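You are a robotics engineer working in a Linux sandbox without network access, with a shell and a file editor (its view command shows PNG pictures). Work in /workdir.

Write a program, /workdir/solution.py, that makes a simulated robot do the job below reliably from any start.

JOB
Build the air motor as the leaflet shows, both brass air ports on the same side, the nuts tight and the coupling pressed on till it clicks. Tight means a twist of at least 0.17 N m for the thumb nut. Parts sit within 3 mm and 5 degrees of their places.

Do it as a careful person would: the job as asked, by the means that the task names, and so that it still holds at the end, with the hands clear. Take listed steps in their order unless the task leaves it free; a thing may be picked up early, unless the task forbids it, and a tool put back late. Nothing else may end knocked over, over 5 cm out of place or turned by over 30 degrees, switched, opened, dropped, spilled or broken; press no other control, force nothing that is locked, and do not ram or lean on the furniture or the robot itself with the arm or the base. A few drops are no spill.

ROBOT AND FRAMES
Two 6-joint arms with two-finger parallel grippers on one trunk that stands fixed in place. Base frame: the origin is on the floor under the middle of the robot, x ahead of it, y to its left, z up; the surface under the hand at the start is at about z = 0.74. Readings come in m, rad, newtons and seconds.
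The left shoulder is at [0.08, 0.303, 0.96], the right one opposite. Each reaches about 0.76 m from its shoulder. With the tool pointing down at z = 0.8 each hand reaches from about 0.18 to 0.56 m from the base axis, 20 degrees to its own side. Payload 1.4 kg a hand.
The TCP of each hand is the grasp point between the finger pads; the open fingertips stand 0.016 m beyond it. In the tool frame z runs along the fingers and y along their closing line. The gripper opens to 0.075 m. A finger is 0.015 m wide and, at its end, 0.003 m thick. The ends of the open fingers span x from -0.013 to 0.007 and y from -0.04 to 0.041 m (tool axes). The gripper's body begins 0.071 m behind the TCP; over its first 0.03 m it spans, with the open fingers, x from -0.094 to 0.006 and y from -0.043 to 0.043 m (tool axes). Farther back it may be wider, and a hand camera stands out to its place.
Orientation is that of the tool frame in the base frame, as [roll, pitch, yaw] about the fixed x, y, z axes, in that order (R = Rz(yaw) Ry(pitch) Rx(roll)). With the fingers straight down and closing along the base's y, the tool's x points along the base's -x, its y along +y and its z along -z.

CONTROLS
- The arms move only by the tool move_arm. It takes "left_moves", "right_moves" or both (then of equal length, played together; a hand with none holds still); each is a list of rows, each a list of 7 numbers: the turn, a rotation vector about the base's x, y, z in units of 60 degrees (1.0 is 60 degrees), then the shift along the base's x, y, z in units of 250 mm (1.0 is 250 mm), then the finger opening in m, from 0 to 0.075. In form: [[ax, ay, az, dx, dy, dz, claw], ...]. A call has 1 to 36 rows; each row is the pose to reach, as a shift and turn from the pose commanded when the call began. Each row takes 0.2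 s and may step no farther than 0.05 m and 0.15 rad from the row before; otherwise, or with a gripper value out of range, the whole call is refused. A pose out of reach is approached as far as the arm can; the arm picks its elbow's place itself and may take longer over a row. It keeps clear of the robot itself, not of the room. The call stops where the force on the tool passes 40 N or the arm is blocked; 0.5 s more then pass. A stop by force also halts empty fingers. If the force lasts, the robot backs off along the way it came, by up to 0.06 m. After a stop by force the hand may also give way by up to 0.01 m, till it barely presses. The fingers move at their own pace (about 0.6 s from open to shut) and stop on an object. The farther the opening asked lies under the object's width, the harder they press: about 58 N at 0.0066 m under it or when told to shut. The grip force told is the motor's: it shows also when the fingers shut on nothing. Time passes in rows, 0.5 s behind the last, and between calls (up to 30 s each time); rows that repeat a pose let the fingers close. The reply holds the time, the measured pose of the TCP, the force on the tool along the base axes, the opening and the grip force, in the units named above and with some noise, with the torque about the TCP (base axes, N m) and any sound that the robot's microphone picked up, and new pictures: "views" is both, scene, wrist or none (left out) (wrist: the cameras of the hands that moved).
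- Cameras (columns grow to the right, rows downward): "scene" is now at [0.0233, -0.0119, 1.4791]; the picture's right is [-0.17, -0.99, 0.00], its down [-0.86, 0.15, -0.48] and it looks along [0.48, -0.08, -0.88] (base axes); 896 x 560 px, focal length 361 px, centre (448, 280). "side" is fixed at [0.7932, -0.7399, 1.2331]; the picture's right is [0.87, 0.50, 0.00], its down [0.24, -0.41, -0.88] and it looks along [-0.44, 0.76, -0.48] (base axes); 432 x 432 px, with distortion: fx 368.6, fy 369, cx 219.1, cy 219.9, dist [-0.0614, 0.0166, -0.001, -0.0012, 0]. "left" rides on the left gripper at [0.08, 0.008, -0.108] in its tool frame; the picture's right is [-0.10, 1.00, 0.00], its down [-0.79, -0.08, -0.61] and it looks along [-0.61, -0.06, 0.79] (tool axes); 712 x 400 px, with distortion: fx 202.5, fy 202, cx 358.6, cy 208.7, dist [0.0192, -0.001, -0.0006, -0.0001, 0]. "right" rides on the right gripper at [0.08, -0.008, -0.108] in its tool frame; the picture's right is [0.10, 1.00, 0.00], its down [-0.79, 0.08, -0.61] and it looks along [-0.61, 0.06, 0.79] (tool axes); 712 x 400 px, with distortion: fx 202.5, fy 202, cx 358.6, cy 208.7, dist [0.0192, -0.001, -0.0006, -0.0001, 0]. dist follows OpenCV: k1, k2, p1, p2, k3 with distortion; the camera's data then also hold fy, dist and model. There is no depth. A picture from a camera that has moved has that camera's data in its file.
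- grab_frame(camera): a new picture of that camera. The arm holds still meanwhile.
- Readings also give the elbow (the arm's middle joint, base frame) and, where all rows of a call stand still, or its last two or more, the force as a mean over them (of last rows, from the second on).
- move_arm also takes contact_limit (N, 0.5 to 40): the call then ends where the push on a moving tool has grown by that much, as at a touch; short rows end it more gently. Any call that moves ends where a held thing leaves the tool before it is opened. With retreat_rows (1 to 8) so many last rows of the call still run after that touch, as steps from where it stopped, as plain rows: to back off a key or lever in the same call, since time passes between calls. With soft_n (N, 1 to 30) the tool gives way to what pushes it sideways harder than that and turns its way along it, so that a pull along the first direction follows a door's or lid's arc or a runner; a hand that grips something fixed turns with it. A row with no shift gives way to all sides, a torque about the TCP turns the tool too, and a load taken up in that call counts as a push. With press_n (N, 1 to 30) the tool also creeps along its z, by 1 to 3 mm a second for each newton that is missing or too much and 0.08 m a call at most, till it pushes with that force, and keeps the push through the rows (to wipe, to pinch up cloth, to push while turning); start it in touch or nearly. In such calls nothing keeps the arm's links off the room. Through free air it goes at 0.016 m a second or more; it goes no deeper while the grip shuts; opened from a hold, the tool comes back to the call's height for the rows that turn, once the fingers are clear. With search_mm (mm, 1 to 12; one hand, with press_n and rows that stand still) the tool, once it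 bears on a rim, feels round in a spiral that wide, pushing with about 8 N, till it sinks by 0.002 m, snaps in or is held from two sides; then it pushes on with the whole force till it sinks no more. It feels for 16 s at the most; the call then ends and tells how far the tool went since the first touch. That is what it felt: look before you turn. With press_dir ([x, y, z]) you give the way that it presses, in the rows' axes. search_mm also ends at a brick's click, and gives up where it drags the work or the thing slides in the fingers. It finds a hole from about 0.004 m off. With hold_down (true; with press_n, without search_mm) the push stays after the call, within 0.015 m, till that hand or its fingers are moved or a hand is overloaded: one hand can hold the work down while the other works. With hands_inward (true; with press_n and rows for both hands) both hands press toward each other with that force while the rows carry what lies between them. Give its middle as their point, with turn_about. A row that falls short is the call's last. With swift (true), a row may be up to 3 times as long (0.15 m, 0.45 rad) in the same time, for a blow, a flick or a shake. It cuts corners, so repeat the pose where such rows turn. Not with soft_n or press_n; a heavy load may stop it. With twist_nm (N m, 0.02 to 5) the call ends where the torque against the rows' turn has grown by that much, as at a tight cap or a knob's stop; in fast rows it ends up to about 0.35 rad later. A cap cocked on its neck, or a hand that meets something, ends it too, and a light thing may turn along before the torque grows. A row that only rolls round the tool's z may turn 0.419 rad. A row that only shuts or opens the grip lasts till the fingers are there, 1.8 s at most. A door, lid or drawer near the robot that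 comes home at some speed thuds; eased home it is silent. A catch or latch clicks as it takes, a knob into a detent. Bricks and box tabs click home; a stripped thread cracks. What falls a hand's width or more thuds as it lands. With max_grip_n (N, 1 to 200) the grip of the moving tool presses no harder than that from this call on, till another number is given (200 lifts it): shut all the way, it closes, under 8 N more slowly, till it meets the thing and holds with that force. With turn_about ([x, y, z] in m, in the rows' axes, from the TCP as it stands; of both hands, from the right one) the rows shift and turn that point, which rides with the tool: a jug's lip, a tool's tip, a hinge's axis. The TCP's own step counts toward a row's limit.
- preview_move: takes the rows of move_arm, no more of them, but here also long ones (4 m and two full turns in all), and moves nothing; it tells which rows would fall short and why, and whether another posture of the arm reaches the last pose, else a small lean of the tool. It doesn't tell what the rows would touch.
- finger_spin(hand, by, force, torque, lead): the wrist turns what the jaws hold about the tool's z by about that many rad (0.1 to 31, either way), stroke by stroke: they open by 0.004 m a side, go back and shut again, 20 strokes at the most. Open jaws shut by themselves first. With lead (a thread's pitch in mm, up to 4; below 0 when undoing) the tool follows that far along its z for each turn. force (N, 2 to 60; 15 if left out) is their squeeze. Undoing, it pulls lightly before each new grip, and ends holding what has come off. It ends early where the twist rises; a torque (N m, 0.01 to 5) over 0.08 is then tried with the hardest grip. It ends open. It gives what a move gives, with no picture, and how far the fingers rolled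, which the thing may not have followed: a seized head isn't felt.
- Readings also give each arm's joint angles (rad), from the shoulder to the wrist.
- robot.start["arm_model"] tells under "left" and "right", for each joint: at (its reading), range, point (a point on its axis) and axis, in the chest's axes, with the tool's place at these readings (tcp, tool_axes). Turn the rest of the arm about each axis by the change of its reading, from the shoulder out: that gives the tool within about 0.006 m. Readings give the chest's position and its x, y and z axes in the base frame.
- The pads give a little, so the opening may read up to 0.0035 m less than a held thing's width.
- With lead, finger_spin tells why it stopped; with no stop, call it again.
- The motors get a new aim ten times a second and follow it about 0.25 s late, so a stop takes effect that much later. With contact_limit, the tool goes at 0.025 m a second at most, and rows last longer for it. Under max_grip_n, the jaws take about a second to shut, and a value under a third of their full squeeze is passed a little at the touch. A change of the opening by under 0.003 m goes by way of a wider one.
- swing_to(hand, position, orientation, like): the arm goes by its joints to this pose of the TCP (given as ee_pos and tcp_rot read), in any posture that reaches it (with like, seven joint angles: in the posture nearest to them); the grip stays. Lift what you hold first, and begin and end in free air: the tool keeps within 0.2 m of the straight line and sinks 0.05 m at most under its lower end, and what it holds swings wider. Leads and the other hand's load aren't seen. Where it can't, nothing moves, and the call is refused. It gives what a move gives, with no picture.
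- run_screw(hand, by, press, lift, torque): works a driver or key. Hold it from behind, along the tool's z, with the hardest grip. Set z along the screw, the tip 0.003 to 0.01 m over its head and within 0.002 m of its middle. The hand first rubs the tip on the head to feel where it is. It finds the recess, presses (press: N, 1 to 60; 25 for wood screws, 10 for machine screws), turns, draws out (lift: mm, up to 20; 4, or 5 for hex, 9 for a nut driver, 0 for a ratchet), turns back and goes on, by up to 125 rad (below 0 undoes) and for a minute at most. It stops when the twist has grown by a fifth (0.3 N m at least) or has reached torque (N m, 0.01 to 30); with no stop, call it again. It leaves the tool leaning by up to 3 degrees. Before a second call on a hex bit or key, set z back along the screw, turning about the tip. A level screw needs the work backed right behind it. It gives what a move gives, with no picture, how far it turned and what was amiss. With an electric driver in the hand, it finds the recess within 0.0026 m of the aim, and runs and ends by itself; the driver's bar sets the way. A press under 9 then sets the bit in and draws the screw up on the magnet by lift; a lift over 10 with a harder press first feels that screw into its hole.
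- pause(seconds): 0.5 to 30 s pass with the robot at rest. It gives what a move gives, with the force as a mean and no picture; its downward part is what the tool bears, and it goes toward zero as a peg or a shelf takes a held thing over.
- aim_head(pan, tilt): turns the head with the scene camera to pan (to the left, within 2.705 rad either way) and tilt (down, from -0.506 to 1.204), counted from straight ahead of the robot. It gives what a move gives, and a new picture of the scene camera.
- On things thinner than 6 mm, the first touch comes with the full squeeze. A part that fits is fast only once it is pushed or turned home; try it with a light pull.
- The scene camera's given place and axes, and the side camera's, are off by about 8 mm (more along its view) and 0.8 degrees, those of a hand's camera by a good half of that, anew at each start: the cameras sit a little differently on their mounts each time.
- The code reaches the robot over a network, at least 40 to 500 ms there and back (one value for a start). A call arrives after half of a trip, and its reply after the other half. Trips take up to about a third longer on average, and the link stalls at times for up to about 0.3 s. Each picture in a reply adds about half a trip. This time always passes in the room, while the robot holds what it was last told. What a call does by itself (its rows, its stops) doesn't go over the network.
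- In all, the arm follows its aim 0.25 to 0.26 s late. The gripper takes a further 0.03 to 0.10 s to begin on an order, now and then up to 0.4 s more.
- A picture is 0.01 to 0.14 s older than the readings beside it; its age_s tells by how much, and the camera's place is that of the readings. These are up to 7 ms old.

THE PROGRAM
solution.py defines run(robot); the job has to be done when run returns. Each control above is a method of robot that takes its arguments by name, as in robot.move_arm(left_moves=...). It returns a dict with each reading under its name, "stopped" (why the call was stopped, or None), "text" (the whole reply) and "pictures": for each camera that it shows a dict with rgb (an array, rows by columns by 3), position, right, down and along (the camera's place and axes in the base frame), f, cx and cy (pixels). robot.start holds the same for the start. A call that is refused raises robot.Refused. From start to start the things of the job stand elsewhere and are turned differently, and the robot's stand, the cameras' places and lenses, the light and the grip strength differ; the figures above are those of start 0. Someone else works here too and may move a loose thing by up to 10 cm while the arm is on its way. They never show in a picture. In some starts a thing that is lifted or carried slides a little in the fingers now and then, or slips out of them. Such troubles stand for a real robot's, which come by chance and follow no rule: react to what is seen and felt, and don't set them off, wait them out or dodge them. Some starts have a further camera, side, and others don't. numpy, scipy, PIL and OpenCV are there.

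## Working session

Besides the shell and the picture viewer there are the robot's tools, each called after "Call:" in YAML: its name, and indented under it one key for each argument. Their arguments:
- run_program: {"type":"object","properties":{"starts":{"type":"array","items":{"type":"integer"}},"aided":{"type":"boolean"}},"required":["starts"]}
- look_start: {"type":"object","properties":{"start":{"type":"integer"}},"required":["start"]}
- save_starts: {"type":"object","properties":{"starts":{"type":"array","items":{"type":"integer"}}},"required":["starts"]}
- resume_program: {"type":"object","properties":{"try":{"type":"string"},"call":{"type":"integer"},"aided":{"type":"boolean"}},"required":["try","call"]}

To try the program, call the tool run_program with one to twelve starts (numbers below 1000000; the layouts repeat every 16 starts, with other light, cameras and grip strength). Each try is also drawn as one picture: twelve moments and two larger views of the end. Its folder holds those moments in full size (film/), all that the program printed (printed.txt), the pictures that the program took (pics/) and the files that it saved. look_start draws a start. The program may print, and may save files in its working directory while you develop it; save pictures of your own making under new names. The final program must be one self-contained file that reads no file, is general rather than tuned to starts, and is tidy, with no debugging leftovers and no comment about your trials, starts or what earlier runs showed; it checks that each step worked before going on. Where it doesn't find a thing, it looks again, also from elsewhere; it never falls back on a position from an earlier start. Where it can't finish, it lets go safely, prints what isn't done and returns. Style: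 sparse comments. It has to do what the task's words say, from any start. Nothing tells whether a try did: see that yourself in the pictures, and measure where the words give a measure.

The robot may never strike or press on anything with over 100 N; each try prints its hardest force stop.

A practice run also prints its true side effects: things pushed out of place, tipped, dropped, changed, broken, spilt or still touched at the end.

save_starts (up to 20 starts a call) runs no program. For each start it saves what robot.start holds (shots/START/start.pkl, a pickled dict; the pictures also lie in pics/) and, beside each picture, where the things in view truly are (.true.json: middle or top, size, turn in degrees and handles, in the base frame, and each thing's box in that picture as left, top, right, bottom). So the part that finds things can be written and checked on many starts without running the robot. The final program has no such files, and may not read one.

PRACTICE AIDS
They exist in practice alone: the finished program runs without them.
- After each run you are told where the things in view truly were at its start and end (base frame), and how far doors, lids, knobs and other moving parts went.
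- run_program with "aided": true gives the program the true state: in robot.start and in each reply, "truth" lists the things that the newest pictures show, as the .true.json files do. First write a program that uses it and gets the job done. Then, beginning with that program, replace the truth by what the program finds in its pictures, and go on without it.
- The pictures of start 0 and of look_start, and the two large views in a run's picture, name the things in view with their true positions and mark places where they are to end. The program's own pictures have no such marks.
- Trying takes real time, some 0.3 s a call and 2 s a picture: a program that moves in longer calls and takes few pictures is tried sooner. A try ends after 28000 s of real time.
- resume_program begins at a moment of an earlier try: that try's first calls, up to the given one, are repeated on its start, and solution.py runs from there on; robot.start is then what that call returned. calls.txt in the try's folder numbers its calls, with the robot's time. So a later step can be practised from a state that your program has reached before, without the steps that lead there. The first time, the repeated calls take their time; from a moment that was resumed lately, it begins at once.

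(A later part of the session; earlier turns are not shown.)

```bash
cd /workdir && cat src/a_geom.py src/b_shapes.py
```

```text
"""Builds the air motor with two arms.

Every part is a small edge model. One Kalman filter holds the errors of both arms, the camera mounts
and the poses of all parts, and is corrected by fitting the models to the pictures.
"""
from contextlib import suppress

import cv2
import numpy as np
from scipy.spatial import ConvexHull
from scipy.spatial.transform import Rotation

MM = 1e-3
DEG = np.pi / 180
TABLE = 0.74
UP = np.array([0.0, 0.0, 1.0])
DOWN = np.diag([-1.0, 1.0, -1.0])


# ---------------------------------------------------------------- poses

def rot(v):
    return cv2.Rodrigues(np.asarray(v, float))[0]


def rotvec(R):
    v = np.array([R[2, 1] - R[1, 2], R[0, 2] - R[2, 0], R[1, 0] - R[0, 1]]) / 2
    c = (np.trace(R) - 1) / 2
    return v / np.sinc(np.arctan2(norm(v), c) / np.pi) if c > -0.9 else Rotation.from_matrix(R).as_rotvec()


def rx(a):
    return rot([a, 0, 0])


def ry(a):
    return rot([0, a, 0])


def rz(a):
    return rot([0, 0, a])


def pose(R=None, p=(0, 0, 0)):
    T = np.eye(4)
    T[:3, 3] = p
    if R is not None:
        T[:3, :3] = R
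    return T


def inv(T):
    return pose(T[:3, :3].T, -T[:3, :3].T @ T[:3, 3])


def apply(T, P):
    return np.asarray(P) @ T[:3, :3].T + T[:3, 3]


def shifted(T, d):
    return pose(T[:3, :3], T[:3, 3] + d)


def nudge(T, d):
    return T @ pose(rot(d[3:]), d[:3])


def twist(A, B):
    D = inv(A) @ B
    return np.r_[D[:3, 3], rotvec(D[:3, :3])]


def blend(A, B, t):
    return nudge(A, t * twist(A, B))


def adjoint(T):
    A = np.zeros((6, 6))
    A[:3, :3] = A[3:, 3:] = T[:3, :3]
    A[:3, 3:] = np.cross(T[:3, 3], T[:3, :3].T).T
    return A


def norm(v):
    return np.linalg.norm(v, axis=-1)


def unit(v):
    return v / np.maximum(norm(v), 1e-12)[..., None]


def wrap(a, period=2 * np.pi):
    return (a + period / 2) % period - period / 2


def heading(T):
    return np.arctan2(T[1, 0], T[0, 0])


def lean(T):
    return np.arccos(np.clip(T[2, 2], -1, 1))


def ramp(x, lo, hi):
    return np.clip((x - lo) / (hi - lo), 0, 1)


def spread(mm, deg):
    """Standard deviations of a pose; each argument is one number or three."""
    return np.r_[np.broadcast_to(mm, 3) * MM, np.broadcast_to(deg, 3) * DEG]


# ---------------------------------------------------------------- arm kinematics

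SHOULDER = {"left": np.array([0.06, 0.3, 0.96]), "right": np.array([0.06, -0.3, 0.96])}
UPPER, FORE, WRIST, HAND = 0.264, np.array([0.245, 0, 0.06]), 0.074, np.array([0.044, 0, 0.1663])
CRANK = np.arctan2(FORE[2], FORE[0])
Q_MIN = np.array([-2.5, -1.536, CRANK + 0.12, -1.536, -1.536, -2.059])
Q_MAX = np.array([2.5, 2.059, 3.054, 1.536, 1.536, 2.059])


def chain(side, q):
    """Tool pose, and a point on and the direction of each joint axis."""
    A = rz(q[0])
    shoulder = SHOULDER[side] + 0.02 * A[:, 0]
    elbow = shoulder + A @ ry(q[1]) @ [0, 0, UPPER]
    wrist = elbow + A @ ry(q[1] + q[2] - np.pi / 2) @ FORE
    B = A @ ry(q[1] + q[2] + q[3] - np.pi)
    centre = wrist - WRIST * B[:, 2]
    R = B @ rx(q[4]) @ rz(q[5]) @ DOWN
    points = np.array([SHOULDER[side], shoulder, elbow, wrist, centre, centre])
    axes = np.array([UP, A[:, 1], A[:, 1], A[:, 1], B[:, 0], -R[:, 2]])
    return pose(R, centre + R @ HAND), points, axes


def forward(side, q):
    return chain(side, q)[0]


def jacobian(side, q):
    T, points, axes = chain(side, q)
    return np.hstack([np.cross(axes, T[:3, 3] - points) @ T[:3, :3], axes @ T[:3, :3]]).T


def joints(side, T):
    """Joint angles for a tool pose, or None if it is too far away."""
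    W = T[:3, 3] - T[:3, :3] @ HAND - SHOULDER[side]
    turn = np.arctan2(W[1], W[0])
    M = rz(-turn) @ T[:3, :3] @ DOWN
    pitch = np.arctan2(M[0, 2], M[2, 2])
    r, z = np.hypot(W[0], W[1]) - 0.02 + WRIST * np.sin(pitch), W[2] + WRIST * np.cos(pitch)
    fore = np.hypot(FORE[0], FORE[2])
    c = (r * r + z * z - UPPER ** 2 - fore ** 2) / (2 * UPPER * fore)
    if abs(c) > 1:
        return None
    bend = np.arccos(c)
    lift = np.arctan2(r, z) - np.arctan2(fore * np.sin(bend), UPPER + fore * c)
    return np.array([turn, lift, bend + CRANK, pitch + np.pi - lift - bend - CRANK,
                     -np.arcsin(np.clip(M[1, 2], -1, 1)), np.arctan2(M[1, 0], M[1, 1])])


def slack(q):
    """How far the nearest joint is from its end; negative if out of reach."""
    return -1.0 if q is None else min((q - Q_MIN).min(), (Q_MAX - q).min())


def trunk_room(side, T):
    """How far the hand is from the space that the robot keeps free round its trunk and shoulder."""
    P = apply(T, [[-0.035, 0, -0.031], [0.061, 0, -0.111], [0.084, 0, -0.123]])
    trunk = norm(np.maximum(P[:, ::2] - [[0.145, 0.825], [0.145, 0.825], [0.166, 0.865]], 0))
    return (np.minimum(trunk, norm(P - SHOULDER[side]) - [0.058, 0.046, 0.072]) - [0.09, 0.061, 0.016]).min()


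def tool_axes(yaw, tilt=0.0):
    """Fingers down, then leaning by tilt toward the heading yaw; they close across that heading."""
    return rz(yaw) @ ry(-tilt) @ DOWN


# ---------------------------------------------------------------- edge models (sizes in mm)

def hull(discs, step=1.2):
    """Evenly spaced points and normals on the convex hull of discs (x, y, r)."""
    d = np.array(discs, float)
    a = (np.arange(721) + 0.5) * np.pi / 360
    N = np.c_[np.cos(a), np.sin(a)]
    k = (N @ d[:, :2].T + d[:, 2]).argmax(1)
    P = d[k, :2] + N * d[k, 2:]
    s = np.r_[0, np.cumsum(norm(np.diff(P, axis=0)))]
    n = max(12, int(s[-1] / step))
    t = (np.arange(n) + 0.5) * s[-1] / n
    P, N = (np.c_[np.interp(t, s, A[:, 0]), np.interp(t, s, A[:, 1])] for A in (P, N))
    return P, unit(N)


def disc(r, x=0, y=0):
    return [(x, y, r)]


def box(x0, x1, y0, y1, r=0.2):
    return [(x, y, r) for x in (x0 + r, x1 - r) for y in (y0 + r, y1 - r)]


class Solid:
    def blocks(self, P, eye):
        """Which of the lines from the points P to the eye pass through this solid."""
        d = eye - P
        length = norm(d)
        d = d / length[:, None] + 1e-9
        a, b = (self.low - P) / d, (self.high - P) / d
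        t0 = np.maximum(np.minimum(a, b).max(1), 0.8 * MM)
        t1 = np.minimum(np.maximum(a, b).min(1), length - 0.03)
        hit = t1 > t0
        if hit.any():
            t0, t1 = t0[hit, None], t1[hit, None]
            t = t0 + (t1 - t0) * np.linspace(0, 1, int((t1 - t0).max() / (1.5 * MM)) + 2)
            hit[hit] = self.inside(P[hit, None] + d[hit, None] * t[..., None]).any(1)
        return hit


class Shape(Solid):
    """Upright prisms (outline, bottom, top, edge radius) less holes, with painted rings and upright edges."""
    CELL = 0.25
    QUADRANTS = np.array([(-1, -1), (-1, 1), (1, -1), (1, 1)])

    def __init__(self, colour, solids, holes=(), rings=(), creases=(), lumps=(), period=0.0, step=1.2):
        self.colour, self.solids, self.period = colour, solids, period
        filled = [*solids, *lumps]
        rim = np.vstack([hull(p[0])[0] for p in filled])
        self.levels = np.unique([z for p in (*filled, *holes) for z in p[1:3]])
        self.low = np.r_[rim.min(0) - 1.5, self.levels[0]] * MM
        self.high = np.r_[rim.max(0) + 1.5, self.levels[-1]] * MM
        self.height, self.radius = self.high[2], norm(rim).max() * MM
        self.middle = np.array([0, 0, np.mean(max(solids, key=lambda p: p[0][0][2])[1:3]) * MM])
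        self.span = np.hypot(self.radius, max(self.middle[2], self.height - self.middle[2]))
        nx, ny = ((self.high - self.low)[:2] / MM / self.CELL).astype(int) + 1
        self.grid = np.zeros((len(self.levels) + 1, ny, nx), np.uint8)
        for value, group in ((1, filled), (0, holes)):
            for discs, z0, z1, _ in group:
                polygon = np.round((hull(discs, 0.3)[0] - self.low[:2] / MM) / self.CELL * 16).astype(np.int32)
                for i in np.nonzero((self.levels[:-1] >= z0) & (self.levels[1:] <= z1))[0]:
                    cv2.fillPoly(self.grid[i + 1], [polygon], value, shift=4)
        self.core = np.array([cv2.erode(g, np.ones((3, 3), np.uint8)) for g in self.grid])
        self.blobs = [np.array([[x, y, z] for x, y in hull(p[0], 4)[0] for z in p[1:3]]) * MM for p in solids]
        self.skin = np.vstack([self.surface(*p[:3], 2.6 * step) for p in filled]) * MM
        self.corners = self.skin[ConvexHull(self.skin).vertices]

        # Rows: point, normals of the two faces, edge radius, kind (0 hollow, 1 proud, 2 painted).
        rows = []
        for discs, z0, z1, radius in (*solids, *holes):
            P, N = hull(discs, step)
            N = np.c_[N, np.zeros(len(P))]
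            for z in (z0, z1):
                X = np.c_[P, np.full(len(P), z)]
                full = np.array([self.inside((X + 0.5 * a * N + 0.3 * b * UP) * MM, self.grid)
                                 for a, b in self.QUADRANTS]).T
                count, away = full.sum(1), -(full @ self.QUADRANTS)
                rows.append(np.c_[X * MM, N * away[:, :1], UP * away[:, 1:], (count == 1) * radius * MM,
                                  count == 1][count % 2 == 1])
        for discs, z in rings:
            rows.append([[x * MM, y * MM, z * MM, *n, 0, *UP, 0, 2] for (x, y), n in zip(*hull(discs, step))])
        for (x, y), z0, z1, a, b in creases:
            rows.append([[x * MM, y * MM, z * MM, *a, 0, *b, 0, 0.3 * MM, 1] for z in np.arange(z0 + 1, z1, 2.4)])
        self.rims = np.vstack(rows)

    @staticmethod
    def surface(discs, z0, z1, step):
        rim = hull(discs, step)[0]
        middle = rim.mean(0)
        wall = [np.c_[rim, np.full(len(rim), z)] for z in np.linspace(z0, z1, int((z1 - z0) / (1.5 * step)) + 2)]
        top = [np.c_[middle + k * (rim[::2] - middle), np.full(len(rim[::2]), z1)] for k in (0.35, 0.7)]
        return np.vstack(wall + top)

    def inside(self, P, grid=None):
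        grid = self.core if grid is None else grid
        ix, iy = (np.clip(((P[..., k] - self.low[k]) / (MM * self.CELL) + 0.5).astype(int), 0, grid.shape[2 - k] - 1)
                  for k in (0, 1))
        return grid[np.searchsorted(self.levels, P[..., 2] / MM), iy, ix] > 0

    def edges(self, eye):
        """Rows of point, tangent, outward normal and weight for the edges that face the eye."""
        X, A, B, radius, kind = np.split(self.rims, [3, 6, 9, 10], axis=1)
        a, b = (((eye - X) * N).sum(1, keepdims=True) for N in (A, B))
        contour = (kind == 1) & (a * b < 0)
        facing = np.where(kind == 1, (a > 0) | (b > 0), (b > 0) & ((a > 0) | (kind == 2)))
        out = unit(np.where(contour, A * np.abs(b) + B * np.abs(a), A + B))
        weight = facing * np.where(contour | (kind == 2), 1, np.where(kind == 1, 0.35, 0.15))
        rows = [np.hstack([X + radius * (out - A - B), np.cross(A, B), out, weight, X + 0.1 * MM * out])]
        for discs, z0, z1, _ in self.solids:
            d = np.array(discs, float)
            e = eye[:2] / MM - d[:, :2]
            if (norm(e) < d[:, 2] + 2).any():
                continue
            z = np.linspace(z0 + 1, z1 - 1, max(2, round((z1 - z0) / 1.7)))
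            for sign in (-1, 1):
                angle = np.arctan2(e[:, 1], e[:, 0]) + sign * np.arccos(d[:, 2] / norm(e))
                k = (sign * wrap(angle - angle[0])).argmax() if len(d) == 1 else self.outermost(d, angle, eye)
                n = np.array([np.cos(angle[k]), np.sin(angle[k]), 0])
                Q = (np.r_[d[k, :2], 0] + d[k, 2] * n + np.outer(z, UP)) * MM
                real = self.inside(Q - 0.4 * MM * n, self.grid) & ~self.inside(Q + 0.5 * MM * n, self.grid)
                rows.append(np.c_[Q, np.tile(np.r_[UP, n], (len(z), 1)), real, Q + 0.1 * MM * n])
        rows = np.vstack(rows)
        return rows[rows[:, 9] > 0]

    @staticmethod
    def outermost(discs, angle, eye):
        N = np.c_[np.cos(angle), np.sin(angle)]
        return (N @ discs[:, :2].T + discs[:, 2] - (N @ eye[:2] / MM)[:, None]).max(1).argmin()


def block(xs, ys, zs):
    return [(x, y, z) for x in xs for y in ys for z in zs]


class Gripper(Solid):
    """The hand in its tool frame. Finger points are (x, distance from the pad's plane, z)."""
    INNER = np.array([(6, 0, 16), (-5.8, 0.1, 15.8), (-23.9, 0.3, -6), (-49.3, 2.3, -35), (-70, 3, -58)]) * MM
    OUTER = np.array([(6, 2.9, 16), (7.2, 7, -12.2), (8.8, 18.4, -43.6), (7, 27, -58)]) * MM
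    SECTIONS = [block((-6, 6), (0, 3), [16]), block((-29, 7.2), (0, 7), [-12]), block((-52, 8.5), (1, 17), [-38]),
                block((-74, 8.5), (2, 27), [-58]), block((-90, 8.5), (2, 27), [-70])]
    FINGER = [np.array(a + b) * MM for a, b in zip(SECTIONS, SECTIONS[1:])]
    BODY = [np.array(b) * MM for b in (block((-94, 7), (-48, 48), (-66, -101)), block((-84, -4), (-40, 40), (-101, -215)),
                                       np.array(block((-13, 13), (-23, 23), (2, -25))) @ ry(37.7 * DEG) + [80, 0, -108],
                                       block((0, 75), (-16, 16), (-108, -135)))]
    FACES = [np.unique(ConvexHull(piece).equations.round(6), axis=0) for piece in FINGER + BODY]
    colour, middle, span = None, np.array([-0.04, 0, -0.07]), 0.13
    low, high = np.array([-0.097, -0.07, -0.17]), np.array([0.012, 0.07, 0.018])

    def __init__(self):
        self.gap = 0.075

    @classmethod
    def pieces(cls, gap):
        return [(p + [0, gap / 2, 0]) * [1, s, 1] for p in cls.FINGER for s in (-1, 1)] + cls.BODY

    @classmethod
    def distance(cls, P, gap, fingers=True):
        """How near the points, given in the tool frame, come to the hand."""
        P = P[(np.abs(P - [0, 0, -0.1]) < [0.125, 0.095, 0.145]).all(1)]
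        if not len(P):
            return 0.03
        Q = np.c_[P[:, 0], np.abs(P[:, 1]) - gap / 2, P[:, 2]]
        return min(0.03, *(((Q if i < len(cls.FINGER) else P) @ f[:, :3].T + f[:, 3]).max(1).min()
                           for i, f in enumerate(cls.FACES) if fingers or i >= len(cls.FINGER)))

    def inside(self, P):
        x, y, z = P[..., 0], np.abs(P[..., 1]) - self.gap / 2, P[..., 2]
        back = np.interp(-z, -self.INNER[1:, 2], self.INNER[1:, 0])
        front, thick = (np.interp(-z, -self.OUTER[:, 2], self.OUTER[:, k]) for k in (0, 1))
        finger = (z < 0.017) & (x > back - MM) & (x < front + MM) & (y > -0.8 * MM) & (y < thick + MM)
        body = (z < -0.056) & (y < np.maximum(0.029, 0.047 - self.gap / 2)) & ((z > -0.105) | (y < 0.035 - self.gap / 2))
        return finger | body

    def edges(self, eye):
        rows = []
        for sign in (-1, 1):
            for line, out in ((self.INNER, -1), (self.OUTER, 1), (np.array([self.INNER[0], self.OUTER[0]]), 0)):
                line = line * [1, sign, 1] + [0, sign * self.gap / 2, 0]
                normal = np.array([0, sign * out, 1 - abs(out)])
                if out < 0 and sign * eye[1] > self.gap / 2 - 0.006:
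                    continue
                for a, b in zip(line, line[1:]):
                    for t in np.linspace(0.15, 0.85, int(np.clip(norm(b - a) / (1.5 * MM), 2, 10))):
                        p = a + t * (b - a)
                        if p[2] > (-0.045 if out > 0 else -0.022):
                            rows.append([*p, *unit(b - a), *normal, 1 if out else 3, *p])
        return np.array(rows)


ROTOR = [(disc(4.9), 0, 9, 0.8), (disc(18), 9, 48.2, 0.5), (disc(4.9), 48.2, 77.2, 1)]


def rotor_shape():
    ways = [np.array(u) for u in ((1, 0), (0, 1), (-1, 0), (0, -1))]
    slots = [box(7, 20, -1.8, 1.8), box(-20, -7, -1.8, 1.8), box(-1.8, 1.8, 7, 20), box(-1.8, 1.8, -20, -7)]
    creases = [(17.9 * u + 1.8 * s * u[::-1], 9, 48.2, u, -s * u[::-1]) for u in ways for s in (-1, 1)]
    return Shape("metal", ROTOR, [(s, 9, 48.2, 0.3) for s in slots], creases=creases, period=np.pi / 2)


LEMON = [(0, 0, 27), (32, 0, 8), (-32, 0, 8)]
STUDS = (-32, 32)
SHAPES = {
    "base": Shape("metal", [(LEMON, 0, 16, 0.6), *((disc(2.9, x), 16, 82, 0.8) for x in STUDS)],
                  [(disc(13.15), 8, 16, 0.5), (disc(6), 0, 8, 0.3)], lumps=[(box(-5, 5, -30, -26), 3, 13, 0)],
                  period=2 * np.pi),
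    "cylinder": Shape("green", [(LEMON, 0, 40, 0.6)],
                      [(disc(20.6, 0, 2), 0, 40, 0.5), *((disc(3.45, x), 0, 40, 0.5) for x in STUDS)],
                      lumps=[(box(-6, 6, -30, -26), 14, 26, 0)], period=2 * np.pi),
    "plate": Shape("dark", [(LEMON, 0, 14, 0.6)],
                   [(disc(13.05), 6, 14, 0.5), (disc(5.7), 0, 6, 0.3), *((disc(3.65, x), 0, 14, 0.5) for x in STUDS)],
                   period=np.pi),
    "rotor": rotor_shape(),
    "lying rotor": Shape("metal", ROTOR),
    "nut": Shape("yellow", [(disc(6.9), 0, 14.2, 0.5), (disc(12.1), 14.2, 26, 0.6)], [(disc(3.1), 0, 26, 0.5)]),
    "coupling": Shape("blue", [(disc(10.9), 0, 24.4, 0.6), (disc(7.5), 24.4, 32, 0.6)]),
    "bearing": Shape("red", [(disc(12.8), 0, 8, 0.6)], [(disc(5.4), 0, 8, 0.6)], rings=[(disc(7.1), 8), (disc(11.9), 8)]),
    "vane": Shape("orange", [(box(-5.45, 5.45, -1.5, 1.5, 0.4), 0, 39, 0.4)], period=np.pi),
    "vane rack": Shape("white", [(box(-20, 20, -86, 86, 0.5), 0, 6, 0.5), (box(-11, 11, -72, 72, 0.5), 6, 18, 0.3)],
                       step=2.5, period=np.pi),
    "bearing rack": Shape("white", [(box(-25, 25, -85, 85, 0.5), 0, 16, 0.5)], [(disc(6, 0, 55), 4, 16, 0.3)],
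                          lumps=[(disc(r, 0, y), z0, z1, 0) for y in (-5, -55) for r, z0, z1 in ((6, 16, 26), (4, 26, 32))],
                          step=2.5, period=2 * np.pi),
}
```

```bash
cd /workdir && cat src/c_vision.py src/d_filter.py
```

```text
# ---------------------------------------------------------------- pictures

HUES = {"green": (-128, 30, 0.12), "yellow": (-78, 20, 0.22), "orange": (-40, 20, 0.2),
        "red": (-3, 20, 0.2), "blue": (127, 28, 0.36)}


class View:
    """One picture, taken by the camera frame `camera`."""

    def __init__(self, picture, camera):
        self.camera, self.rgb = camera, picture["rgb"]
        self.f = np.array([picture["f"], picture.get("fy", picture["f"])])
        self.c = np.array([picture["cx"], picture["cy"]]) - 0.4
        self.k = np.array(picture.get("dist", np.zeros(5)), float)
        self.size = np.array(self.rgb.shape[1::-1])
        ycc = cv2.cvtColor(self.rgb, cv2.COLOR_RGB2YCrCb).astype(np.float32) * np.float32([1, 1.3, 1.3])
        self.image = cv2.GaussianBlur(ycc, (0, 0), 0.5)
        self.maps = {}

    def pixels(self, C):
        p = np.clip(C[..., :2] / np.maximum(C[..., 2:], 1e-3), -3, 3)
        x, y = p[..., 0], p[..., 1]
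        r = x * x + y * y
        k1, k2, p1, p2, _ = self.k
        g = 1 + k1 * r + k2 * r * r
        return self.c + self.f * np.stack([x * g + 2 * p1 * x * y + p2 * (r + 2 * x * x),
                                           y * g + p1 * (r + 2 * y * y) + 2 * p2 * x * y], -1)

    def project(self, P):
        return self.pixels(apply(inv(self.camera.pose()), P))

    def within(self, uv, border=3):
        return (uv > border).all(-1) & (uv < self.size - 1 - border).all(-1)

    def on_plane(self, uv, z):
        """Where the rays of these pixels meet the level z."""
        uv = np.asarray(uv, float)
        ray = np.concatenate([(uv - self.c) / self.f, np.ones(uv.shape[:-1] + (1,))], -1)
        for _ in range(4):
            ray[..., :2] += (uv - self.pixels(ray)) / self.f
        T = self.camera.pose()
        ray = ray @ T[:3, :3].T
        return T[:3, 3] + ray * ((z - T[2, 3]) / np.minimum(ray[..., 2:], -1e-3))

    def sample(self, image, uv, how=cv2.INTER_LINEAR):
        uv = np.atleast_2d(uv).astype(np.float32)
        return cv2.remap(image, uv[..., 0], uv[..., 1], how, borderMode=cv2.BORDER_REPLICATE)

    def colour(self, name):
        """How much each pixel looks like that material, judged against the bench's own colour."""
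        if not self.maps:
            log = np.log(cv2.GaussianBlur(self.rgb.astype(np.float32), (0, 0), 0.6) + 10)
            tone = np.dstack([log[..., 0] - log[..., 1], log[..., 2] - log[..., 1], log[..., 1]])
            uv = np.mgrid[4:self.size[0]:6, 4:self.size[1]:6].reshape(2, -1).T
            P, t = self.on_plane(uv, TABLE), tone[uv[:, 1], uv[:, 0]]
            t = t[(P[:, 0] > 0.2) & (P[:, 0] < 0.75) & (np.abs(P[:, 1]) < 0.55) & (t[:, 2] > np.log(60))]
            t = t[(t[:, 1] - t[:, 0] < 0.6) & (t[:, 1] - t[:, 0] > np.quantile(t[:, 1] - t[:, 0], 0.7) - 0.08)] \
                if len(t) > 50 else t
            bench = np.median(t, 0) if len(t) > 50 else np.array([-0.1, 0.14, np.log(140)])
            a, b, light = np.moveaxis(tone - bench.astype(np.float32), 2, 0)
            self.tone = a, b, light
            hue, strength = np.degrees(np.arctan2(b + 0.13, a - 0.1)), np.hypot(b + 0.13, a - 0.1)
            for key, (middle, width, least) in HUES.items():
                self.maps[key] = (ramp(np.abs(wrap(hue - middle, 360)), width * 1.2, width * 0.7)
                                  * ramp(strength, least * 0.7, least * 1.3))
            plain = ramp(sum(self.maps.values()), 0.6, 0.1)
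            grey = ramp(a - b, 0.06, 0.15) * plain
            self.maps["brass"] = ramp(np.abs(wrap(hue + 72, 360)), 36, 26) * ramp(strength, 0.13, 0.25)
            self.maps["bench"] = ramp(a - b, 0.16, 0.1)
            self.maps["dark"] = ramp(light, -0.55, -0.85) * plain
            self.maps["white"] = grey * ramp(light, 0.08, 0.25)
            self.maps["grey"] = grey * (1 - self.maps["dark"])
            self.maps["metal"] = self.maps["grey"] * (1 - 0.7 * self.maps["white"])
        return self.maps[name].astype(np.float32)

    def responses(self):
        """Edge strength for eight directions of the edge's normal, blurred for the coarse search."""
        if not hasattr(self, "oriented"):
            image = cv2.GaussianBlur(self.image, (0, 0), 0.7)
            gx, gy = cv2.Sobel(image, -1, 1, 0, scale=1 / 8), cv2.Sobel(image, -1, 0, 1, scale=1 / 8)
            xx, xy, yy = ((u * v) @ np.ones(3, np.float32) for u, v in ((gx, gx), (gx, gy), (gy, gy)))
            maps = []
            for a in np.arange(8) * np.pi / 4:
                m = np.maximum(np.float32(np.cos(a)) * (xx - yy) + np.float32(2 * np.sin(a)) * xy, 0) / (xx + yy + 9)
                m = m * m
                maps.append(cv2.GaussianBlur(m - 0.5 * cv2.blur(m, (13, 13)), (0, 0), 0.9))
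            self.oriented = np.pad(np.array(maps), ((0, 0), (PAD, PAD), (PAD, PAD)))
        return self.oriented

    def edges_near(self, uv, normal, sigma):
        """Offset along the normal, and strength, of the likeliest edge at each point."""
        reach = np.ceil(2.5 * sigma + 1)
        t = np.arange(-reach - 0.5, reach + 0.51, 0.5)
        line, along = uv[:, None] + normal[:, None] * t[:, None], (normal[:, ::-1] * [1, -1])[:, None]
        profile = sum(self.sample(self.image, line + k * along, cv2.INTER_CUBIC) for k in (-0.8, 0, 0.8)) / 3
        g = norm(profile[:, 2:] - profile[:, :-2])
        t, mid = t[2:-2], g[:, 1:-1]
        score = ((mid >= g[:, :-2]) & (mid > g[:, 2:])) * np.sqrt(mid) * np.exp(-0.5 * (t / sigma) ** 2)
        k, i = score.argmax(1), np.arange(len(uv))
        a, b, c = g[i, k], g[i, k + 1], g[i, k + 2]
        offset = t[k] + np.clip(0.25 * (a - c) / np.minimum(a - 2 * b + c, -1e-6), -0.3, 0.3)
        return offset, np.where(score.max(1) > 0, b, 0)


PAD = 64


class Outline:
    """The edge points of a body that one view shows, with the body's expected pose rel in that view."""

    def __init__(self, view, body, others, where=None):
        self.view, self.body, shape = view, body, body.shape
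        camera, T = view.camera.pose(), body.pose() if where is None else where
        self.rel, eye = inv(camera) @ T, apply(inv(T), camera[:3, 3])
        e = shape.edges(eye)
        if isinstance(shape, Shape):
            e = e[~shape.blocks(e[:, 10:], eye)]
        total = e[:, 9].sum() + 1e-9
        C = apply(self.rel, e[:, :3])
        e = e[(C[:, 2] > 0.02) & view.within(view.pixels(C))]
        for other in others:
            if other is not body and len(e):
                U = inv(other.pose()) @ T
                a, b = apply(U, shape.middle) - other.shape.middle, apply(U, eye) - other.shape.middle
                nearest = a + (b - a) * np.clip(a @ (a - b) / ((b - a) @ (b - a)), 0, 1)
                if norm(nearest) < shape.span + other.shape.span:
                    e = e[~other.shape.blocks(apply(U, e[:, 10:]), apply(U, eye))]
        self.P, self.tangent, self.out, self.weight = e[:, :3], e[:, 3:6], e[:, 6:9], e[:, 9]
        self.seen = self.weight.sum() / total
        self.size = self.linear(self.rel)[3].sum() if len(e) else 0

    def linear(self, rel):
        """Pixels, edge normals, their change with the body's pose, and weights."""
        C = apply(rel, self.P)
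        uv = self.view.pixels(C)
        D = (self.view.pixels(C[:, None] + 1e-5 * rel[:3, :3].T) - uv[:, None]) / 1e-5
        t = np.einsum("nji,nj->ni", D, self.tangent)
        normal = unit(t[:, ::-1] * [1, -1])
        g = np.einsum("nji,ni->nj", D, normal)
        sign = np.where((g * self.out).sum(1) < 0, -1, 1)[:, None]
        weight = self.weight * np.minimum(1, norm(t) * 0.8 * MM) * self.view.within(uv)
        return uv, normal * sign, np.c_[g, np.cross(self.P, g)] * sign, weight

    def measure(self, rel, sigma):
        """Information matrix and vector on the pose at rel, and the share of edges found there."""
        uv, normal, J, weight = self.linear(rel)
        offset, strength = self.view.edges_near(uv, normal, sigma)
        clear = strength ** 2 / (strength ** 2 + 20)
        share = (weight * clear / (1 + (offset / 0.9) ** 4)).sum() / (weight.sum() + 1e-9)
        w = weight * clear / (1 + (offset / (0.6 * sigma)) ** 2) ** 1.5 / 0.8 ** 2
        # Blur makes a thing look a little fatter or thinner; that unknown is taken out.
        J = np.c_[J, self.weight >= 1]
        H, b = J.T @ (J * w[:, None]), J.T @ (w * offset)
        k = H[:6, 6] / (H[6, 6] + 1 / 0.2 ** 2)
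        return H[:6, :6] - np.outer(k, H[6, :6]), b[:6] - k * b[6], share

    def settle(self, rel, prior, sigmas):
        """The best pose near rel, given the inverse covariance around the expected pose."""
        for sigma in sigmas:
            H, b, share = self.measure(rel, sigma)
            rel = nudge(rel, np.linalg.solve(H + prior, b - prior @ twist(self.rel, rel)))
        return rel, share

    def tint(self, rel, reach=0):
        """How well the body's colour fills its outline, for each shift up to reach pixels."""
        shape = self.body.shape
        if shape.colour is None:
            return np.zeros((2 * reach + 1, 2 * reach + 1), np.float32)
        polygons = [self.view.pixels(apply(rel, blob)) for blob in shape.blobs]
        uv = np.vstack(polygons)
        lo = np.clip(uv.min(0) - 6, 0, self.view.size - 2).astype(int)
        hi = np.clip(uv.max(0) + 7, lo + 1, self.view.size).astype(int)
        mask = np.zeros((hi - lo)[::-1], np.uint8)
        for p in polygons:
            cv2.fillConvexPoly(mask, cv2.convexHull(np.round((p - lo) * 8).astype(np.int32)), 1, shift=3)
        ring = cv2.dilate(mask, np.ones((9, 9), np.uint8)) - cv2.dilate(mask, np.ones((3, 3), np.uint8))
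        kernel = mask / (mask.sum() + 1.0) - 0.7 * ring / (ring.sum() + 1.0)
        area = np.pad(self.view.colour(shape.colour), reach)[lo[1]:hi[1] + 2 * reach, lo[0]:hi[0] + 2 * reach]
        return cv2.matchTemplate(area, kernel.astype(np.float32), cv2.TM_CCORR)

    def search(self, cov, keep=3):
        """Likely poses within the covariance, as (score, pose), by sliding the outline over the picture."""
        uv, normal, J, weight = self.linear(self.rel)
        centre = np.average(self.P, 0, weight + 1e-9)
        at = self.view.pixels(apply(self.rel, centre))
        G = np.array([self.view.pixels(apply(nudge(self.rel, d), centre)) - at for d in np.eye(6) * 1e-5]).T / 1e-5
        S = G @ cov @ G.T + 0.3 * np.eye(2)
        K = cov @ G.T @ np.linalg.inv(S)
        root = np.linalg.cholesky(cov - K @ G @ cov + 1e-12 * np.eye(6))
        size, ways = np.linalg.eigh((J @ root).T @ (J @ root * weight[:, None]) / (weight.sum() + 1e-9))
        steps = [np.linspace(-2, 2, 2 * n + 1) * (n > 0)
                 for n in np.minimum(np.sqrt(np.maximum(size, 0)) * 2 / 1.6, [0, 0, 0, 1, 2, 5]).astype(int)]
        trials = np.array(np.meshgrid(*steps)).reshape(6, -1).T
        trials = trials[np.argsort(norm(trials))[:45]]
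        reach = int(np.clip(3 * np.sqrt(np.linalg.eigvalsh(S)[1]), 2, PAD - 1))
        shifts = np.moveaxis(np.mgrid[-reach:reach + 1, -reach:reach + 1][::-1], 0, 2)
        ground = 0.5 * self.tint(self.rel, reach) - 0.012 * np.einsum("...i,ij,...j", shifts, np.linalg.inv(S), shifts)
        pick = np.searchsorted(np.cumsum(weight), (np.arange(110) + 0.5) / 110 * weight.sum())
        pick = np.minimum(pick, len(weight) - 1)
        ways_of = np.round(np.arctan2(normal[pick, 1], normal[pick, 0]) / (np.pi / 8)).astype(int) % 8
        maps, found = self.view.responses(), []
        for trial in trials:
            d = root @ ways @ trial
            p = self.view.pixels(apply(nudge(self.rel, d), self.P[pick]))
            p = np.round(np.clip(p, 0, self.view.size - 1)).astype(int) + PAD - reach
            score = sum(maps[k, y:y + 2 * reach + 1, x:x + 2 * reach + 1] for k, (x, y) in zip(ways_of, p))
            score = 1.6 * score / len(pick) + ground - 0.008 * trial @ trial
            i = np.unravel_index(score.argmax(), score.shape)
            found.append((score[i], d, shifts[i]))
        best = []
        for score, d, shift in sorted(found, key=lambda f: -f[0])[:keep]:
            move = K @ shift
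            for _ in range(2):
                move += K @ (at + shift - self.view.pixels(apply(nudge(self.rel, d + move), centre)))
            best.append((score, nudge(self.rel, d + move)))
        return best


# ---------------------------------------------------------------- the filter

class Filter:
    """Covariance P over all unknowns; x is the correction that is not yet taken into them."""

    def __init__(self):
        self.x, self.P, self.frames = np.zeros(0), np.zeros((0, 0)), []

    def add(self, frame, sd):
        n = len(self.x)
        self.x = np.pad(self.x, (0, len(sd)))
        self.P = np.pad(self.P, (0, len(sd)))
        self.P[n:, n:] = np.diag(np.square(sd))
        self.frames.append(frame)
        return slice(n, n + len(sd))

    def solve(self, terms):
        """Sets x from terms (A, H, z) with H A x = z, and returns the covariance that would follow."""
        if not terms:
            self.x[:] = 0
            return self.P
        A, z = np.vstack([t[0] for t in terms]), np.concatenate([t[2] for t in terms])
        HA = np.vstack([t[1] @ t[0] for t in terms])
        gain = self.P @ A.T @ np.linalg.inv(np.eye(len(z)) + HA @ self.P @ A.T)
        self.x = gain @ z
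        P = self.P - gain @ HA @ self.P
        return (P + P.T) / 2

    def commit(self, terms):
        self.P = self.solve(terms)
        for frame in self.frames:
            frame.commit()
        self.x[:] = 0

    def between(self, a, b):
        """Pose of b in a's frame, and its change with the unknowns."""
        rel = inv(a.pose()) @ b.pose()
        return rel, b.jacobian() - adjoint(inv(rel)) @ a.jacobian()

    def constrain(self, a, b, error, sd):
        """Takes in that error(pose of b in a's frame) is zero, to within sd."""
        rel, A = self.between(a, b)
        e = np.atleast_1d(error(rel))
        D = np.array([np.atleast_1d(error(nudge(rel, d))) - e for d in np.eye(6) * 1e-6]).T / 1e-6
        H = np.diag(1 / np.square(np.broadcast_to(sd, e.shape)))
        self.commit([(D @ A, H, -H @ e)])


class Frame:
    """An uncertain pose relative to a parent frame."""

    def __init__(self, filt, parent, rel, sd, shape=None, name=""):
        self.filter, self.parent, self.rel, self.shape, self.name = filt, parent, rel, shape, name
        self.i = filt.add(self, sd)

    def local(self):
        return nudge(self.rel, self.filter.x[self.i])

    def commit(self):
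        self.rel = self.local()

    def pose(self):
        return self.local() if self.parent is None else self.parent.pose() @ self.local()

    def jacobian(self):
        J = np.zeros((6, len(self.filter.x)))
        if self.parent is not None:
            J = adjoint(inv(self.local())) @ self.parent.jacobian()
        J[:, self.i] += np.eye(6)
        return J

    def loosen(self, sd, axes=None):
        """Adds uncertainty, given in the body's own axes or in those of the world pose `axes`."""
        self.filter.P[self.i, self.i] += self.variance(sd, axes)

    def variance(self, sd, axes=None):
        A = np.eye(6) if axes is None else adjoint(inv(self.pose()) @ axes)
        return A @ np.diag(np.square(sd)) @ A.T

    def turn(self, R):
        A, P = adjoint(pose(R.T)), self.filter.P
        P[self.i] = A @ P[self.i]
        P[:, self.i] = P[:, self.i] @ A.T
        self.rel = self.rel @ pose(R)

    def rides_on(self, other):
        return self is other or isinstance(self.parent, Frame) and self.parent.rides_on(other)

    def reset(self, parent, rel, sd):
        self.parent, self.rel = parent, rel
        self.filter.P[self.i] = self.filter.P[:, self.i] = 0
        self.loosen(sd)

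    def attach(self, parent):
        """Hands the frame to another parent without moving it."""
        rel, A = self.filter.between(parent, self)
        P = self.filter.P
        P[self.i] = A @ P
        P[:, self.i] = P @ A.T
        self.parent, self.rel = parent, rel


def rigid(T):
    u, _, v = np.linalg.svd(T[:3, :3])
    return pose(u @ v, T[:3, 3])


def told_pose(picture):
    return rigid(pose(np.array([picture[k] for k in ("right", "down", "along")]).T, picture["position"]))


def read_pose(reply, side):
    return pose(Rotation.from_euler("xyz", reply[side + "_tcp_rot"]).as_matrix(), reply[side + "_ee_pos"])
```

```bash
cd /workdir && cat src/e_scene.py src/e_sweep.py
```

```text
class ToolFrame:
    """Where a hand truly is: its reading, plus errors of the joints (fixed, sagging, wandering) and of the mounts."""
    FIXED, SAG, WANDER, SHOULDER, FLANGE = slice(0, 6), slice(6, 10), slice(10, 16), slice(16, 22), slice(22, 28)
    DRIFT = 0.15 * DEG

    def __init__(self, filt, side, reply):
        self.filter, self.side, self.shape, self.name = filt, side, Gripper(), side
        sd = np.r_[np.array([0.8, 1, 1, 3, 3, 3.5, 0.3, 0.3, 0.3, 0.4]) * DEG, [self.DRIFT] * 6,
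                   spread(4, 0.6), spread(0.6, 0.5)]
        self.i, self.errors, self.q, self.key = filt.add(self, sd), np.zeros(len(sd)), None, None
        self.errors[self.SAG] = np.array([0.3, 0.25, 0.45, 1.2]) * DEG
        # The arm is set up so that the joint errors shift the tool little in the middle of its range.
        q = joints(side, pose(DOWN, SHOULDER[side] * [0, 0.7, 0] + [0.38, 0, 0.85]))
        mix = np.eye(len(sd))
        mix[16:19, self.FIXED] = -DOWN @ jacobian(side, q)[:3]
        filt.P[self.i, self.i] = mix @ filt.P[self.i, self.i] @ mix.T
        self.read(reply)

    def read(self, reply):
        self.reading, self.shape.gap = read_pose(reply, self.side), reply[self.side + "_finger_gap"]
        q = joints(self.side, self.reading)
        if q is not None:
            if self.q is not None:
                self.forget(np.exp(-np.abs(q - self.q) / 0.5 - np.abs(q - self.q).max() / 3))
            self.q = q

    def forget(self, stay):
        i, P, stay = np.arange(28)[self.WANDER] + self.i.start, self.filter.P, np.broadcast_to(stay, 6)
        self.errors[self.WANDER] *= stay
        P[i] *= stay[:, None]
        P[:, i] *= stay
        P[i, i] += (1 - stay ** 2) * self.DRIFT ** 2

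    def design(self, q):
        T, points, axes = chain(self.side, q)
        hand = apply(T, [-0.04, 0, -0.11])
        levers = [(0.3 * points[2] + 0.4 * points[3] + 0.3 * hand - points[1]) / 0.3,
                  (0.5 * points[3] + 0.4 * hand - 0.9 * points[2]) / 0.25, (hand - points[3]) / 0.1, (hand - points[4]) / 0.1]
        sag = np.zeros((6, 4))
        sag[1:5] = np.diag([r[0] * a[1] - r[1] * a[0] for r, a in zip(levers, axes[1:])])
        return np.hstack([np.eye(6), sag, np.eye(6)])

    def mounts(self, e):
        shoulder = pose(None, SHOULDER[self.side])
        return nudge(shoulder, e[self.SHOULDER]) @ inv(shoulder), nudge(np.eye(4), e[self.FLANGE])

    def true_pose(self, q):
        e = self.errors + self.filter.x[self.i]
        stand, flange = self.mounts(e)
        return stand @ forward(self.side, q + self.design(q) @ e[:16]) @ flange

    def joints_for(self, T):
        """The joint readings at which the hand is truly at T, and the room left to the joints' ends."""
        stand, flange = self.mounts(self.errors)
        true = joints(self.side, inv(stand) @ T @ inv(flange))
        if slack(true) < -0.2:
            return None, -1.0
        q = true - self.design(true - self.errors[self.FIXED]) @ self.errors[:16]
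        return q, min(slack(q), slack(true) + 0.02, 6 * trunk_room(self.side, forward(self.side, q)))

    def pose(self):
        key = self.q.tobytes() + (self.errors + self.filter.x[self.i]).tobytes()
        if key != self.key:
            self.key, self.cached = key, self.true_pose(self.q)
        return self.cached

    def jacobian(self):
        J = np.zeros((6, len(self.filter.x)))
        J[:, self.i] = np.hstack([jacobian(self.side, self.q) @ self.design(self.q),
                                  adjoint(inv(self.pose()) @ pose(None, SHOULDER[self.side])), np.eye(6)])
        return J

    def commit(self):
        self.errors += self.filter.x[self.i]


def term(filt, outline, rel, sigma):
    """What one outline, fitted at rel, says about the filter's unknowns."""
    now, A = filt.between(outline.view.camera, outline.body)
    H, b, _ = outline.measure(rel, sigma)
    soft = np.linalg.inv(np.eye(6) + H @ np.diag(spread(0.06, 0.1) ** 2))
    return A, soft @ H, soft @ (b + H @ (twist(now, rel) + A @ filt.x))


class Match:
    def __init__(self, outline, rel, prior):
        self.outline = outline
        self.rel, self.share = outline.settle(rel, prior, (2, 1.6, 1.3, 1))
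        d = twist(outline.rel, self.rel)
        self.tint, self.surprise = outline.tint(self.rel)[0, 0], d @ prior @ d
        self.merit = self.share + 0.5 * self.tint
        self.score = self.merit - 0.008 * self.surprise
        self.place = outline.view.camera.pose() @ self.rel


def locate(view, body, others, cov, places=(None,)):
    """The best match of a body near its expected pose, or near one of several; None if it is out of sight."""
    cov = cov + np.diag(spread(0.15, 0.15) ** 2)
    found = []
    for place in places:
        outline = Outline(view, body, others, place)
        if outline.size > 8:
            found += [(score, outline, rel) for score, rel in outline.search(cov, 3 if len(places) == 1 else 1)]
    for twin in (t for t in others if t is not body and t.name == body.name):
        p, depth = apply(inv(view.camera.pose()), twin.pose()[:3, 3]), 3 * np.sqrt(np.trace(cov[:3, :3]))
        found = [f for f in found if norm(np.cross(f[2][:3, 3], unit(p))) > body.shape.radius
                 or abs(norm(f[2][:3, 3]) - norm(p)) > body.shape.radius + depth]
    found.sort(key=lambda f: -f[0])
    return max((Match(outline, rel, np.linalg.inv(cov)) for _, outline, rel in found[:4]),
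               key=lambda m: m.score, default=None)


class Scene:
    """All that is known about the bench."""

    def __init__(self):
        self.filter = Filter()
        self.world = Frame(self.filter, None, np.eye(4), np.zeros(6))
        self.things, self.tools, self.walls = [], [], np.zeros((0, 3))

    def add(self, kind):
        thing = Frame(self.filter, None, np.eye(4), np.zeros(6), SHAPES[kind], kind)
        thing.port = thing.nearest = 0.0
        self.things.append(thing)
        return thing

    def all(self, kind):
        return [t for t in self.things if t.name == kind]

    def cloud(self, near, reach=0.3, without=None):
        clouds = [self.walls]
        for thing in self.things:
            T = thing.pose()
            if not thing.rides_on(without) and norm(T[:3, 3] - near) < reach + thing.shape.span:
                clouds.append(apply(T, thing.shape.skin))
        P = np.vstack(clouds)
        return P[norm(P - near) < reach]

    def doubt(self, camera, body, P=None):
        A = self.filter.between(camera, body)[1]
        return A @ (self.filter.P if P is None else P) @ A.T

    def has_moved(self, view, thing, freedom):
        """Tries whether a thing is seen better with that much more variance, and if so grants it."""
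        others = self.things + self.tools
        part = max((t for t in self.things if t.rides_on(thing) and (t is thing or t.name in ("cylinder", "plate"))),
                   key=lambda t: Outline(view, t, others).size * DISTINCT.get(t.shape.colour, 1))
        cov, A = self.doubt(view.camera, part), adjoint(inv(part.pose()) @ thing.pose())
        near = locate(view, part, others, cov)
        if near is None or near.share > 0.85 and near.surprise < 8:
            return False
        wide = locate(view, part, others, cov + A @ freedom @ A.T) or near
        d = twist(wide.outline.rel, wide.rel)
        odd = d @ np.linalg.solve(cov + np.diag(spread(0.3, 1) ** 2), d) > 12
        if odd and wide.share > 0.55 and wide.merit > max(0.68, near.merit + 0.05 - 0.004 * near.surprise):
            note("  MOVED", thing.name, part.name, f6(d), "%.2f > %.2f" % (wide.merit, near.merit))
            self.filter.P[thing.i, thing.i] += freedom
            return True
        return False

    def fit(self, view, wanted=(), extra=3):
        """Corrects the filter by one view, from the wanted things and a few landmarks. Returns the matches."""
        filt, others, camera = self.filter, self.things + self.tools, view.camera
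        ranked = []
        for thing in self.things:
            if thing in wanted or not isinstance(thing.parent, ToolFrame):
                C = apply(inv(camera.pose()) @ thing.pose(), thing.shape.middle)
                if C[2] > 0.02 and view.within(view.pixels(C), -40):
                    outline = Outline(view, thing, others)
                    if outline.seen > (0.08 if thing in wanted else 0.4):
                        ranked.append((outline.size * outline.seen * DISTINCT.get(thing.shape.colour, 1), thing))
        ranked = [thing for _, thing in sorted(ranked, key=lambda r: -r[0])]
        marks = [thing for thing in ranked if thing not in wanted][:extra]
        terms, P, found = [], filt.P, {}
        for thing in ranked + [t for t in ranked[:2] if t in wanted]:
            if thing not in found and (thing in wanted or thing in marks):
                cov = self.doubt(camera, thing, P)
                match = locate(view, thing, others, cov)
                least = (0.52 if thing in wanted else 0.65) + 0.2 * ramp(np.sqrt(np.trace(cov[:3, :3])), 0.004, 0.015)
                if match and match.share > 0.42 and match.score > least:
                    found[thing] = match
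                    terms.append(term(filt, match.outline, match.rel, 1))
                    P = filt.solve(terms)
        outlines = [Outline(view, thing, others) for thing in found]
        for sigma in (1.3, 1, 1):
            terms = [term(filt, o, filt.between(camera, o.body)[0], sigma) for o in outlines if o.size > 4]
            filt.solve(terms)
        filt.commit(terms)
        for thing in found:
            if thing.name in PORTS:
                thing.port += self.port_sign(view, thing, 1) - self.port_sign(view, thing, -1)
        return found

    def port_sign(self, view, thing, side):
        """Brass seen on one flank of a part, less a share of what a port there would show, in square mm."""
        T, eye, (half, level) = thing.pose() @ pose(np.diag([side, side, 1])), view.camera.pose()[:3, 3], PORTS[thing.name]
        across = np.linspace(-half, half, 5)
        P = apply(T, np.array(block(across, [-30.2], level + across) + block(across, [-29], [level + half + 1.2])) * MM)
        facing = unit(eye - P) @ T[:3, :3]
        area = np.r_[-facing[:25, 1] * 0.16 * half ** 2, facing[25:, 2] * half] * view.within(view.project(P))
        for other in self.things + self.tools:
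            U = inv(T if other is thing else other.pose())
            area *= ~other.shape.blocks(apply(U, P), apply(U, eye))
        rim = view.project(apply(T, np.array(block((-8, 8), (-32, -25), (level - 8, level + 8))) * MM))
        mask = cv2.fillConvexPoly(np.zeros(view.size[::-1], np.uint8), cv2.convexHull(np.round(rim).astype(np.int32)), 1)
        for other in self.all("nut") + self.all("vane"):
            rim = np.clip(view.project(apply(other.pose(), other.shape.corners)), -2000, 2000).round().astype(np.int32)
            cv2.polylines(cv2.fillConvexPoly(mask, cv2.convexHull(rim), 0), [cv2.convexHull(rim)], True, 0, 5)
        expected, pixel = np.maximum(area, 0).sum(), apply(inv(view.camera.pose()), P[12])[2] / view.f[0] / MM
        brass = (view.colour("brass") * mask).sum() * pixel ** 2
        return (min(brass, 0.7 * expected + 5) - 0.2 * expected) / max(pixel, 1)


DISTINCT = {"metal": 0.4, "orange": 0.5, "white": 0.15}
PORTS = {"base": (4, 8), "cylinder": (5, 20)}
# ---------------------------------------------------------------- finding things anywhere on the bench

CELL = 0.004
GRID = np.stack(np.meshgrid(np.arange(0.1, 0.95, CELL), np.arange(-0.72, 0.72, CELL), indexing="ij"), -1)
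COUNTS = {"cylinder": 1, "plate": 1, "nut": 2, "coupling": 1, "bearing": 2, "bearing rack": 1, "vane rack": 1,
          "base": 1, "rotor": 1}
# Round parts that may fall over: the radius that they then lie on, and the middle of that stretch.
LYING = {"nut": (12.1, 20), "coupling": (10.9, 13), "rotor": (18, 33)}
LEANS = [np.eye(3), *(rot(27 * DEG * rz(a)[0]) for a in np.arange(6) * np.pi / 3)]


def from_above(view, image, height=0.0):
    """A picture laid out over the grid of the bench."""
    C = apply(inv(view.camera.pose()), np.dstack([GRID, np.full(GRID.shape[:2], TABLE + height)]))
    uv = view.pixels(C)
    return view.sample(image, uv) * (view.within(uv) & (C[..., 2] > 0.03))


def largest(mask):
    count, labels, stats, _ = cv2.connectedComponentsWithStats(mask.astype(np.uint8), connectivity=4)
    return (labels == 1 + stats[1:, 4].argmax() if count > 1 else labels > 0).astype(np.uint8)


def round_kernel(size):
    return cv2.getStructuringElement(cv2.MORPH_ELLIPSE, (int(size / CELL) | 1,) * 2)


def free_bench(view):
    """The part of the grid that is bench top, and points on the leaflet that stands on it."""
    bench = (from_above(view, view.colour("bench")) > 0.5).astype(np.uint8)
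    bench = largest(cv2.morphologyEx(bench, cv2.MORPH_OPEN, round_kernel(0.012)))
    rim = max(cv2.findContours(bench, cv2.RETR_EXTERNAL, cv2.CHAIN_APPROX_SIMPLE)[0], key=len)
    bench = cv2.fillPoly(bench, [rim], 1)
    whole = cv2.fillPoly(0 * bench, [cv2.convexHull(rim)], 1)
    notch = (whole > bench) & (GRID[..., 0] > 0.4)
    notch = cv2.morphologyEx(notch.astype(np.uint8), cv2.MORPH_OPEN, round_kernel(0.06))
    leaflet = largest(notch * cv2.dilate((from_above(view, view.colour("white")) > 0.5).astype(np.uint8), round_kernel(0.1)))
    foot = GRID[leaflet > cv2.erode(leaflet, round_kernel(0.012), borderValue=1)][::3]
    back = np.r_[0.4 * unit(foot.sum(0)), 1]
    walls = np.vstack([np.c_[foot, np.full(len(foot), TABLE)] + h * back for h in np.arange(0, 0.29, 0.02)])
    bench = whole * cv2.morphologyEx(bench, cv2.MORPH_CLOSE, round_kernel(0.1), borderValue=0) > leaflet
    return cv2.erode(bench.astype(np.uint8), round_kernel(0.02)), walls


def in_picture(view, region):
    """The pixels that show a region of the grid."""
    uv = np.stack(np.meshgrid(*(np.arange(1.5, n, 4) for n in view.size)), -1)
    cell = ((view.on_plane(uv, TABLE)[..., :2] - GRID[0, 0]) / CELL).astype(np.float32)
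    return cv2.resize(cv2.remap(region.astype(np.float32), cell[..., 1], cell[..., 0], cv2.INTER_LINEAR), view.size)


def peaks(view, shape, others, allowed, count, level):
    """Places on the bench where the picture has a blob of the shape's colour and size."""
    plain = shape.colour in ("metal", "white")
    image = view.colour("grey" if plain else shape.colour) * in_picture(view, allowed)
    for other in others:
        if isinstance(other.shape, Shape) and (plain or other.shape.colour == shape.colour):
            for blob in other.shape.blobs:
                rim = cv2.convexHull(np.round(view.project(apply(other.pose(), blob))).astype(np.int32))
                cv2.polylines(cv2.fillConvexPoly(image, rim, 0), [rim], True, 0, 3)
    level += 0.022 if shape.colour == "red" else min(shape.middle[2], 0.03)
    image = from_above(view, image, level)
    width = min(shape.radius, 0.06) / CELL / 1.6
    score = (cv2.GaussianBlur(image, (0, 0), width) - 0.7 * cv2.GaussianBlur(image, (0, 0), 3 * width)) * allowed
    score *= score >= cv2.dilate(score, round_kernel(shape.radius + 0.01))
    found, least = [], max(0.04, 0.2 * score.max())
    while len(found) < count and score.max() > least:
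        found.append(np.r_[GRID[np.unravel_index(score.argmax(), score.shape)], TABLE + level])
        score[norm(GRID - found[-1][:2]) < max(0.02, 1.2 * shape.radius)] = 0
    return found


def on_side(kind, turn):
    """The pose of a part that lies on its side, its x axis down and its middle over the origin."""
    return pose(rz(turn) @ ry(np.pi / 2), UP * LYING[kind][0] * MM) @ pose(None, -SHAPES[kind].middle)


def lying(T):
    return lean(T) > 50 * DEG


def shape_at(kind, T):
    """A rotor that lies may have rolled, so its slots are left out."""
    return SHAPES["lying rotor" if kind == "rotor" and lying(T) else kind]


def rests(kind, fallen):
    """The ways a thing may rest over the origin, as groups of poses with their spread."""
    shape = SHAPES[kind]
    step, side = (15 if shape.colour == "white" else 30) * DEG, max(4, shape.radius / MM / 8)
    poses = [pose(rz(a)) for a in np.arange(0, shape.period or step, step)]
    if kind == "bearing":
        poses = [pose(R, UP * 0.02) for R in LEANS] + poses * fallen
    groups = [(poses, spread([side, side, 0.5], [0.5, 0.5, 0.3 * step / DEG]))]
    if fallen and kind in LYING:
        groups.append(([on_side(kind, a) for a in np.arange(12) * step], spread([0.5, 8, 8], [9, 0.5, 0.5])))
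    return groups


def detect(view, kind, others, allowed, count=4, fallen=False, level=0.0):
    """Matches of a kind of thing within a region, the best first."""
    shape, matches, found = SHAPES[kind], [], []
    for point in peaks(view, shape, others, allowed, count, level):
        for poses, sd in rests(kind, fallen):
            body = Frame(Filter(), None, np.eye(4), np.zeros(6), shape_at(kind, poses[0]), kind)
            x, y, _ = view.on_plane(view.project(point), TABLE + LYING[kind][0] * MM) if lying(poses[0]) else point
            match = locate(view, body, others, np.diag(sd ** 2), [shifted(T, [x, y, TABLE + level]) for T in poses])
            if match and match.share > 0.5 and match.score > 0.75:
                matches.append(match)
    for match in sorted(matches, key=lambda m: 0.03 * lying(m.place) - m.score):
        if all(norm(apply(match.place, shape.middle) - apply(m.place, shape.middle)) > 0.012 for m in found):
            found.append(match)
    return found
```

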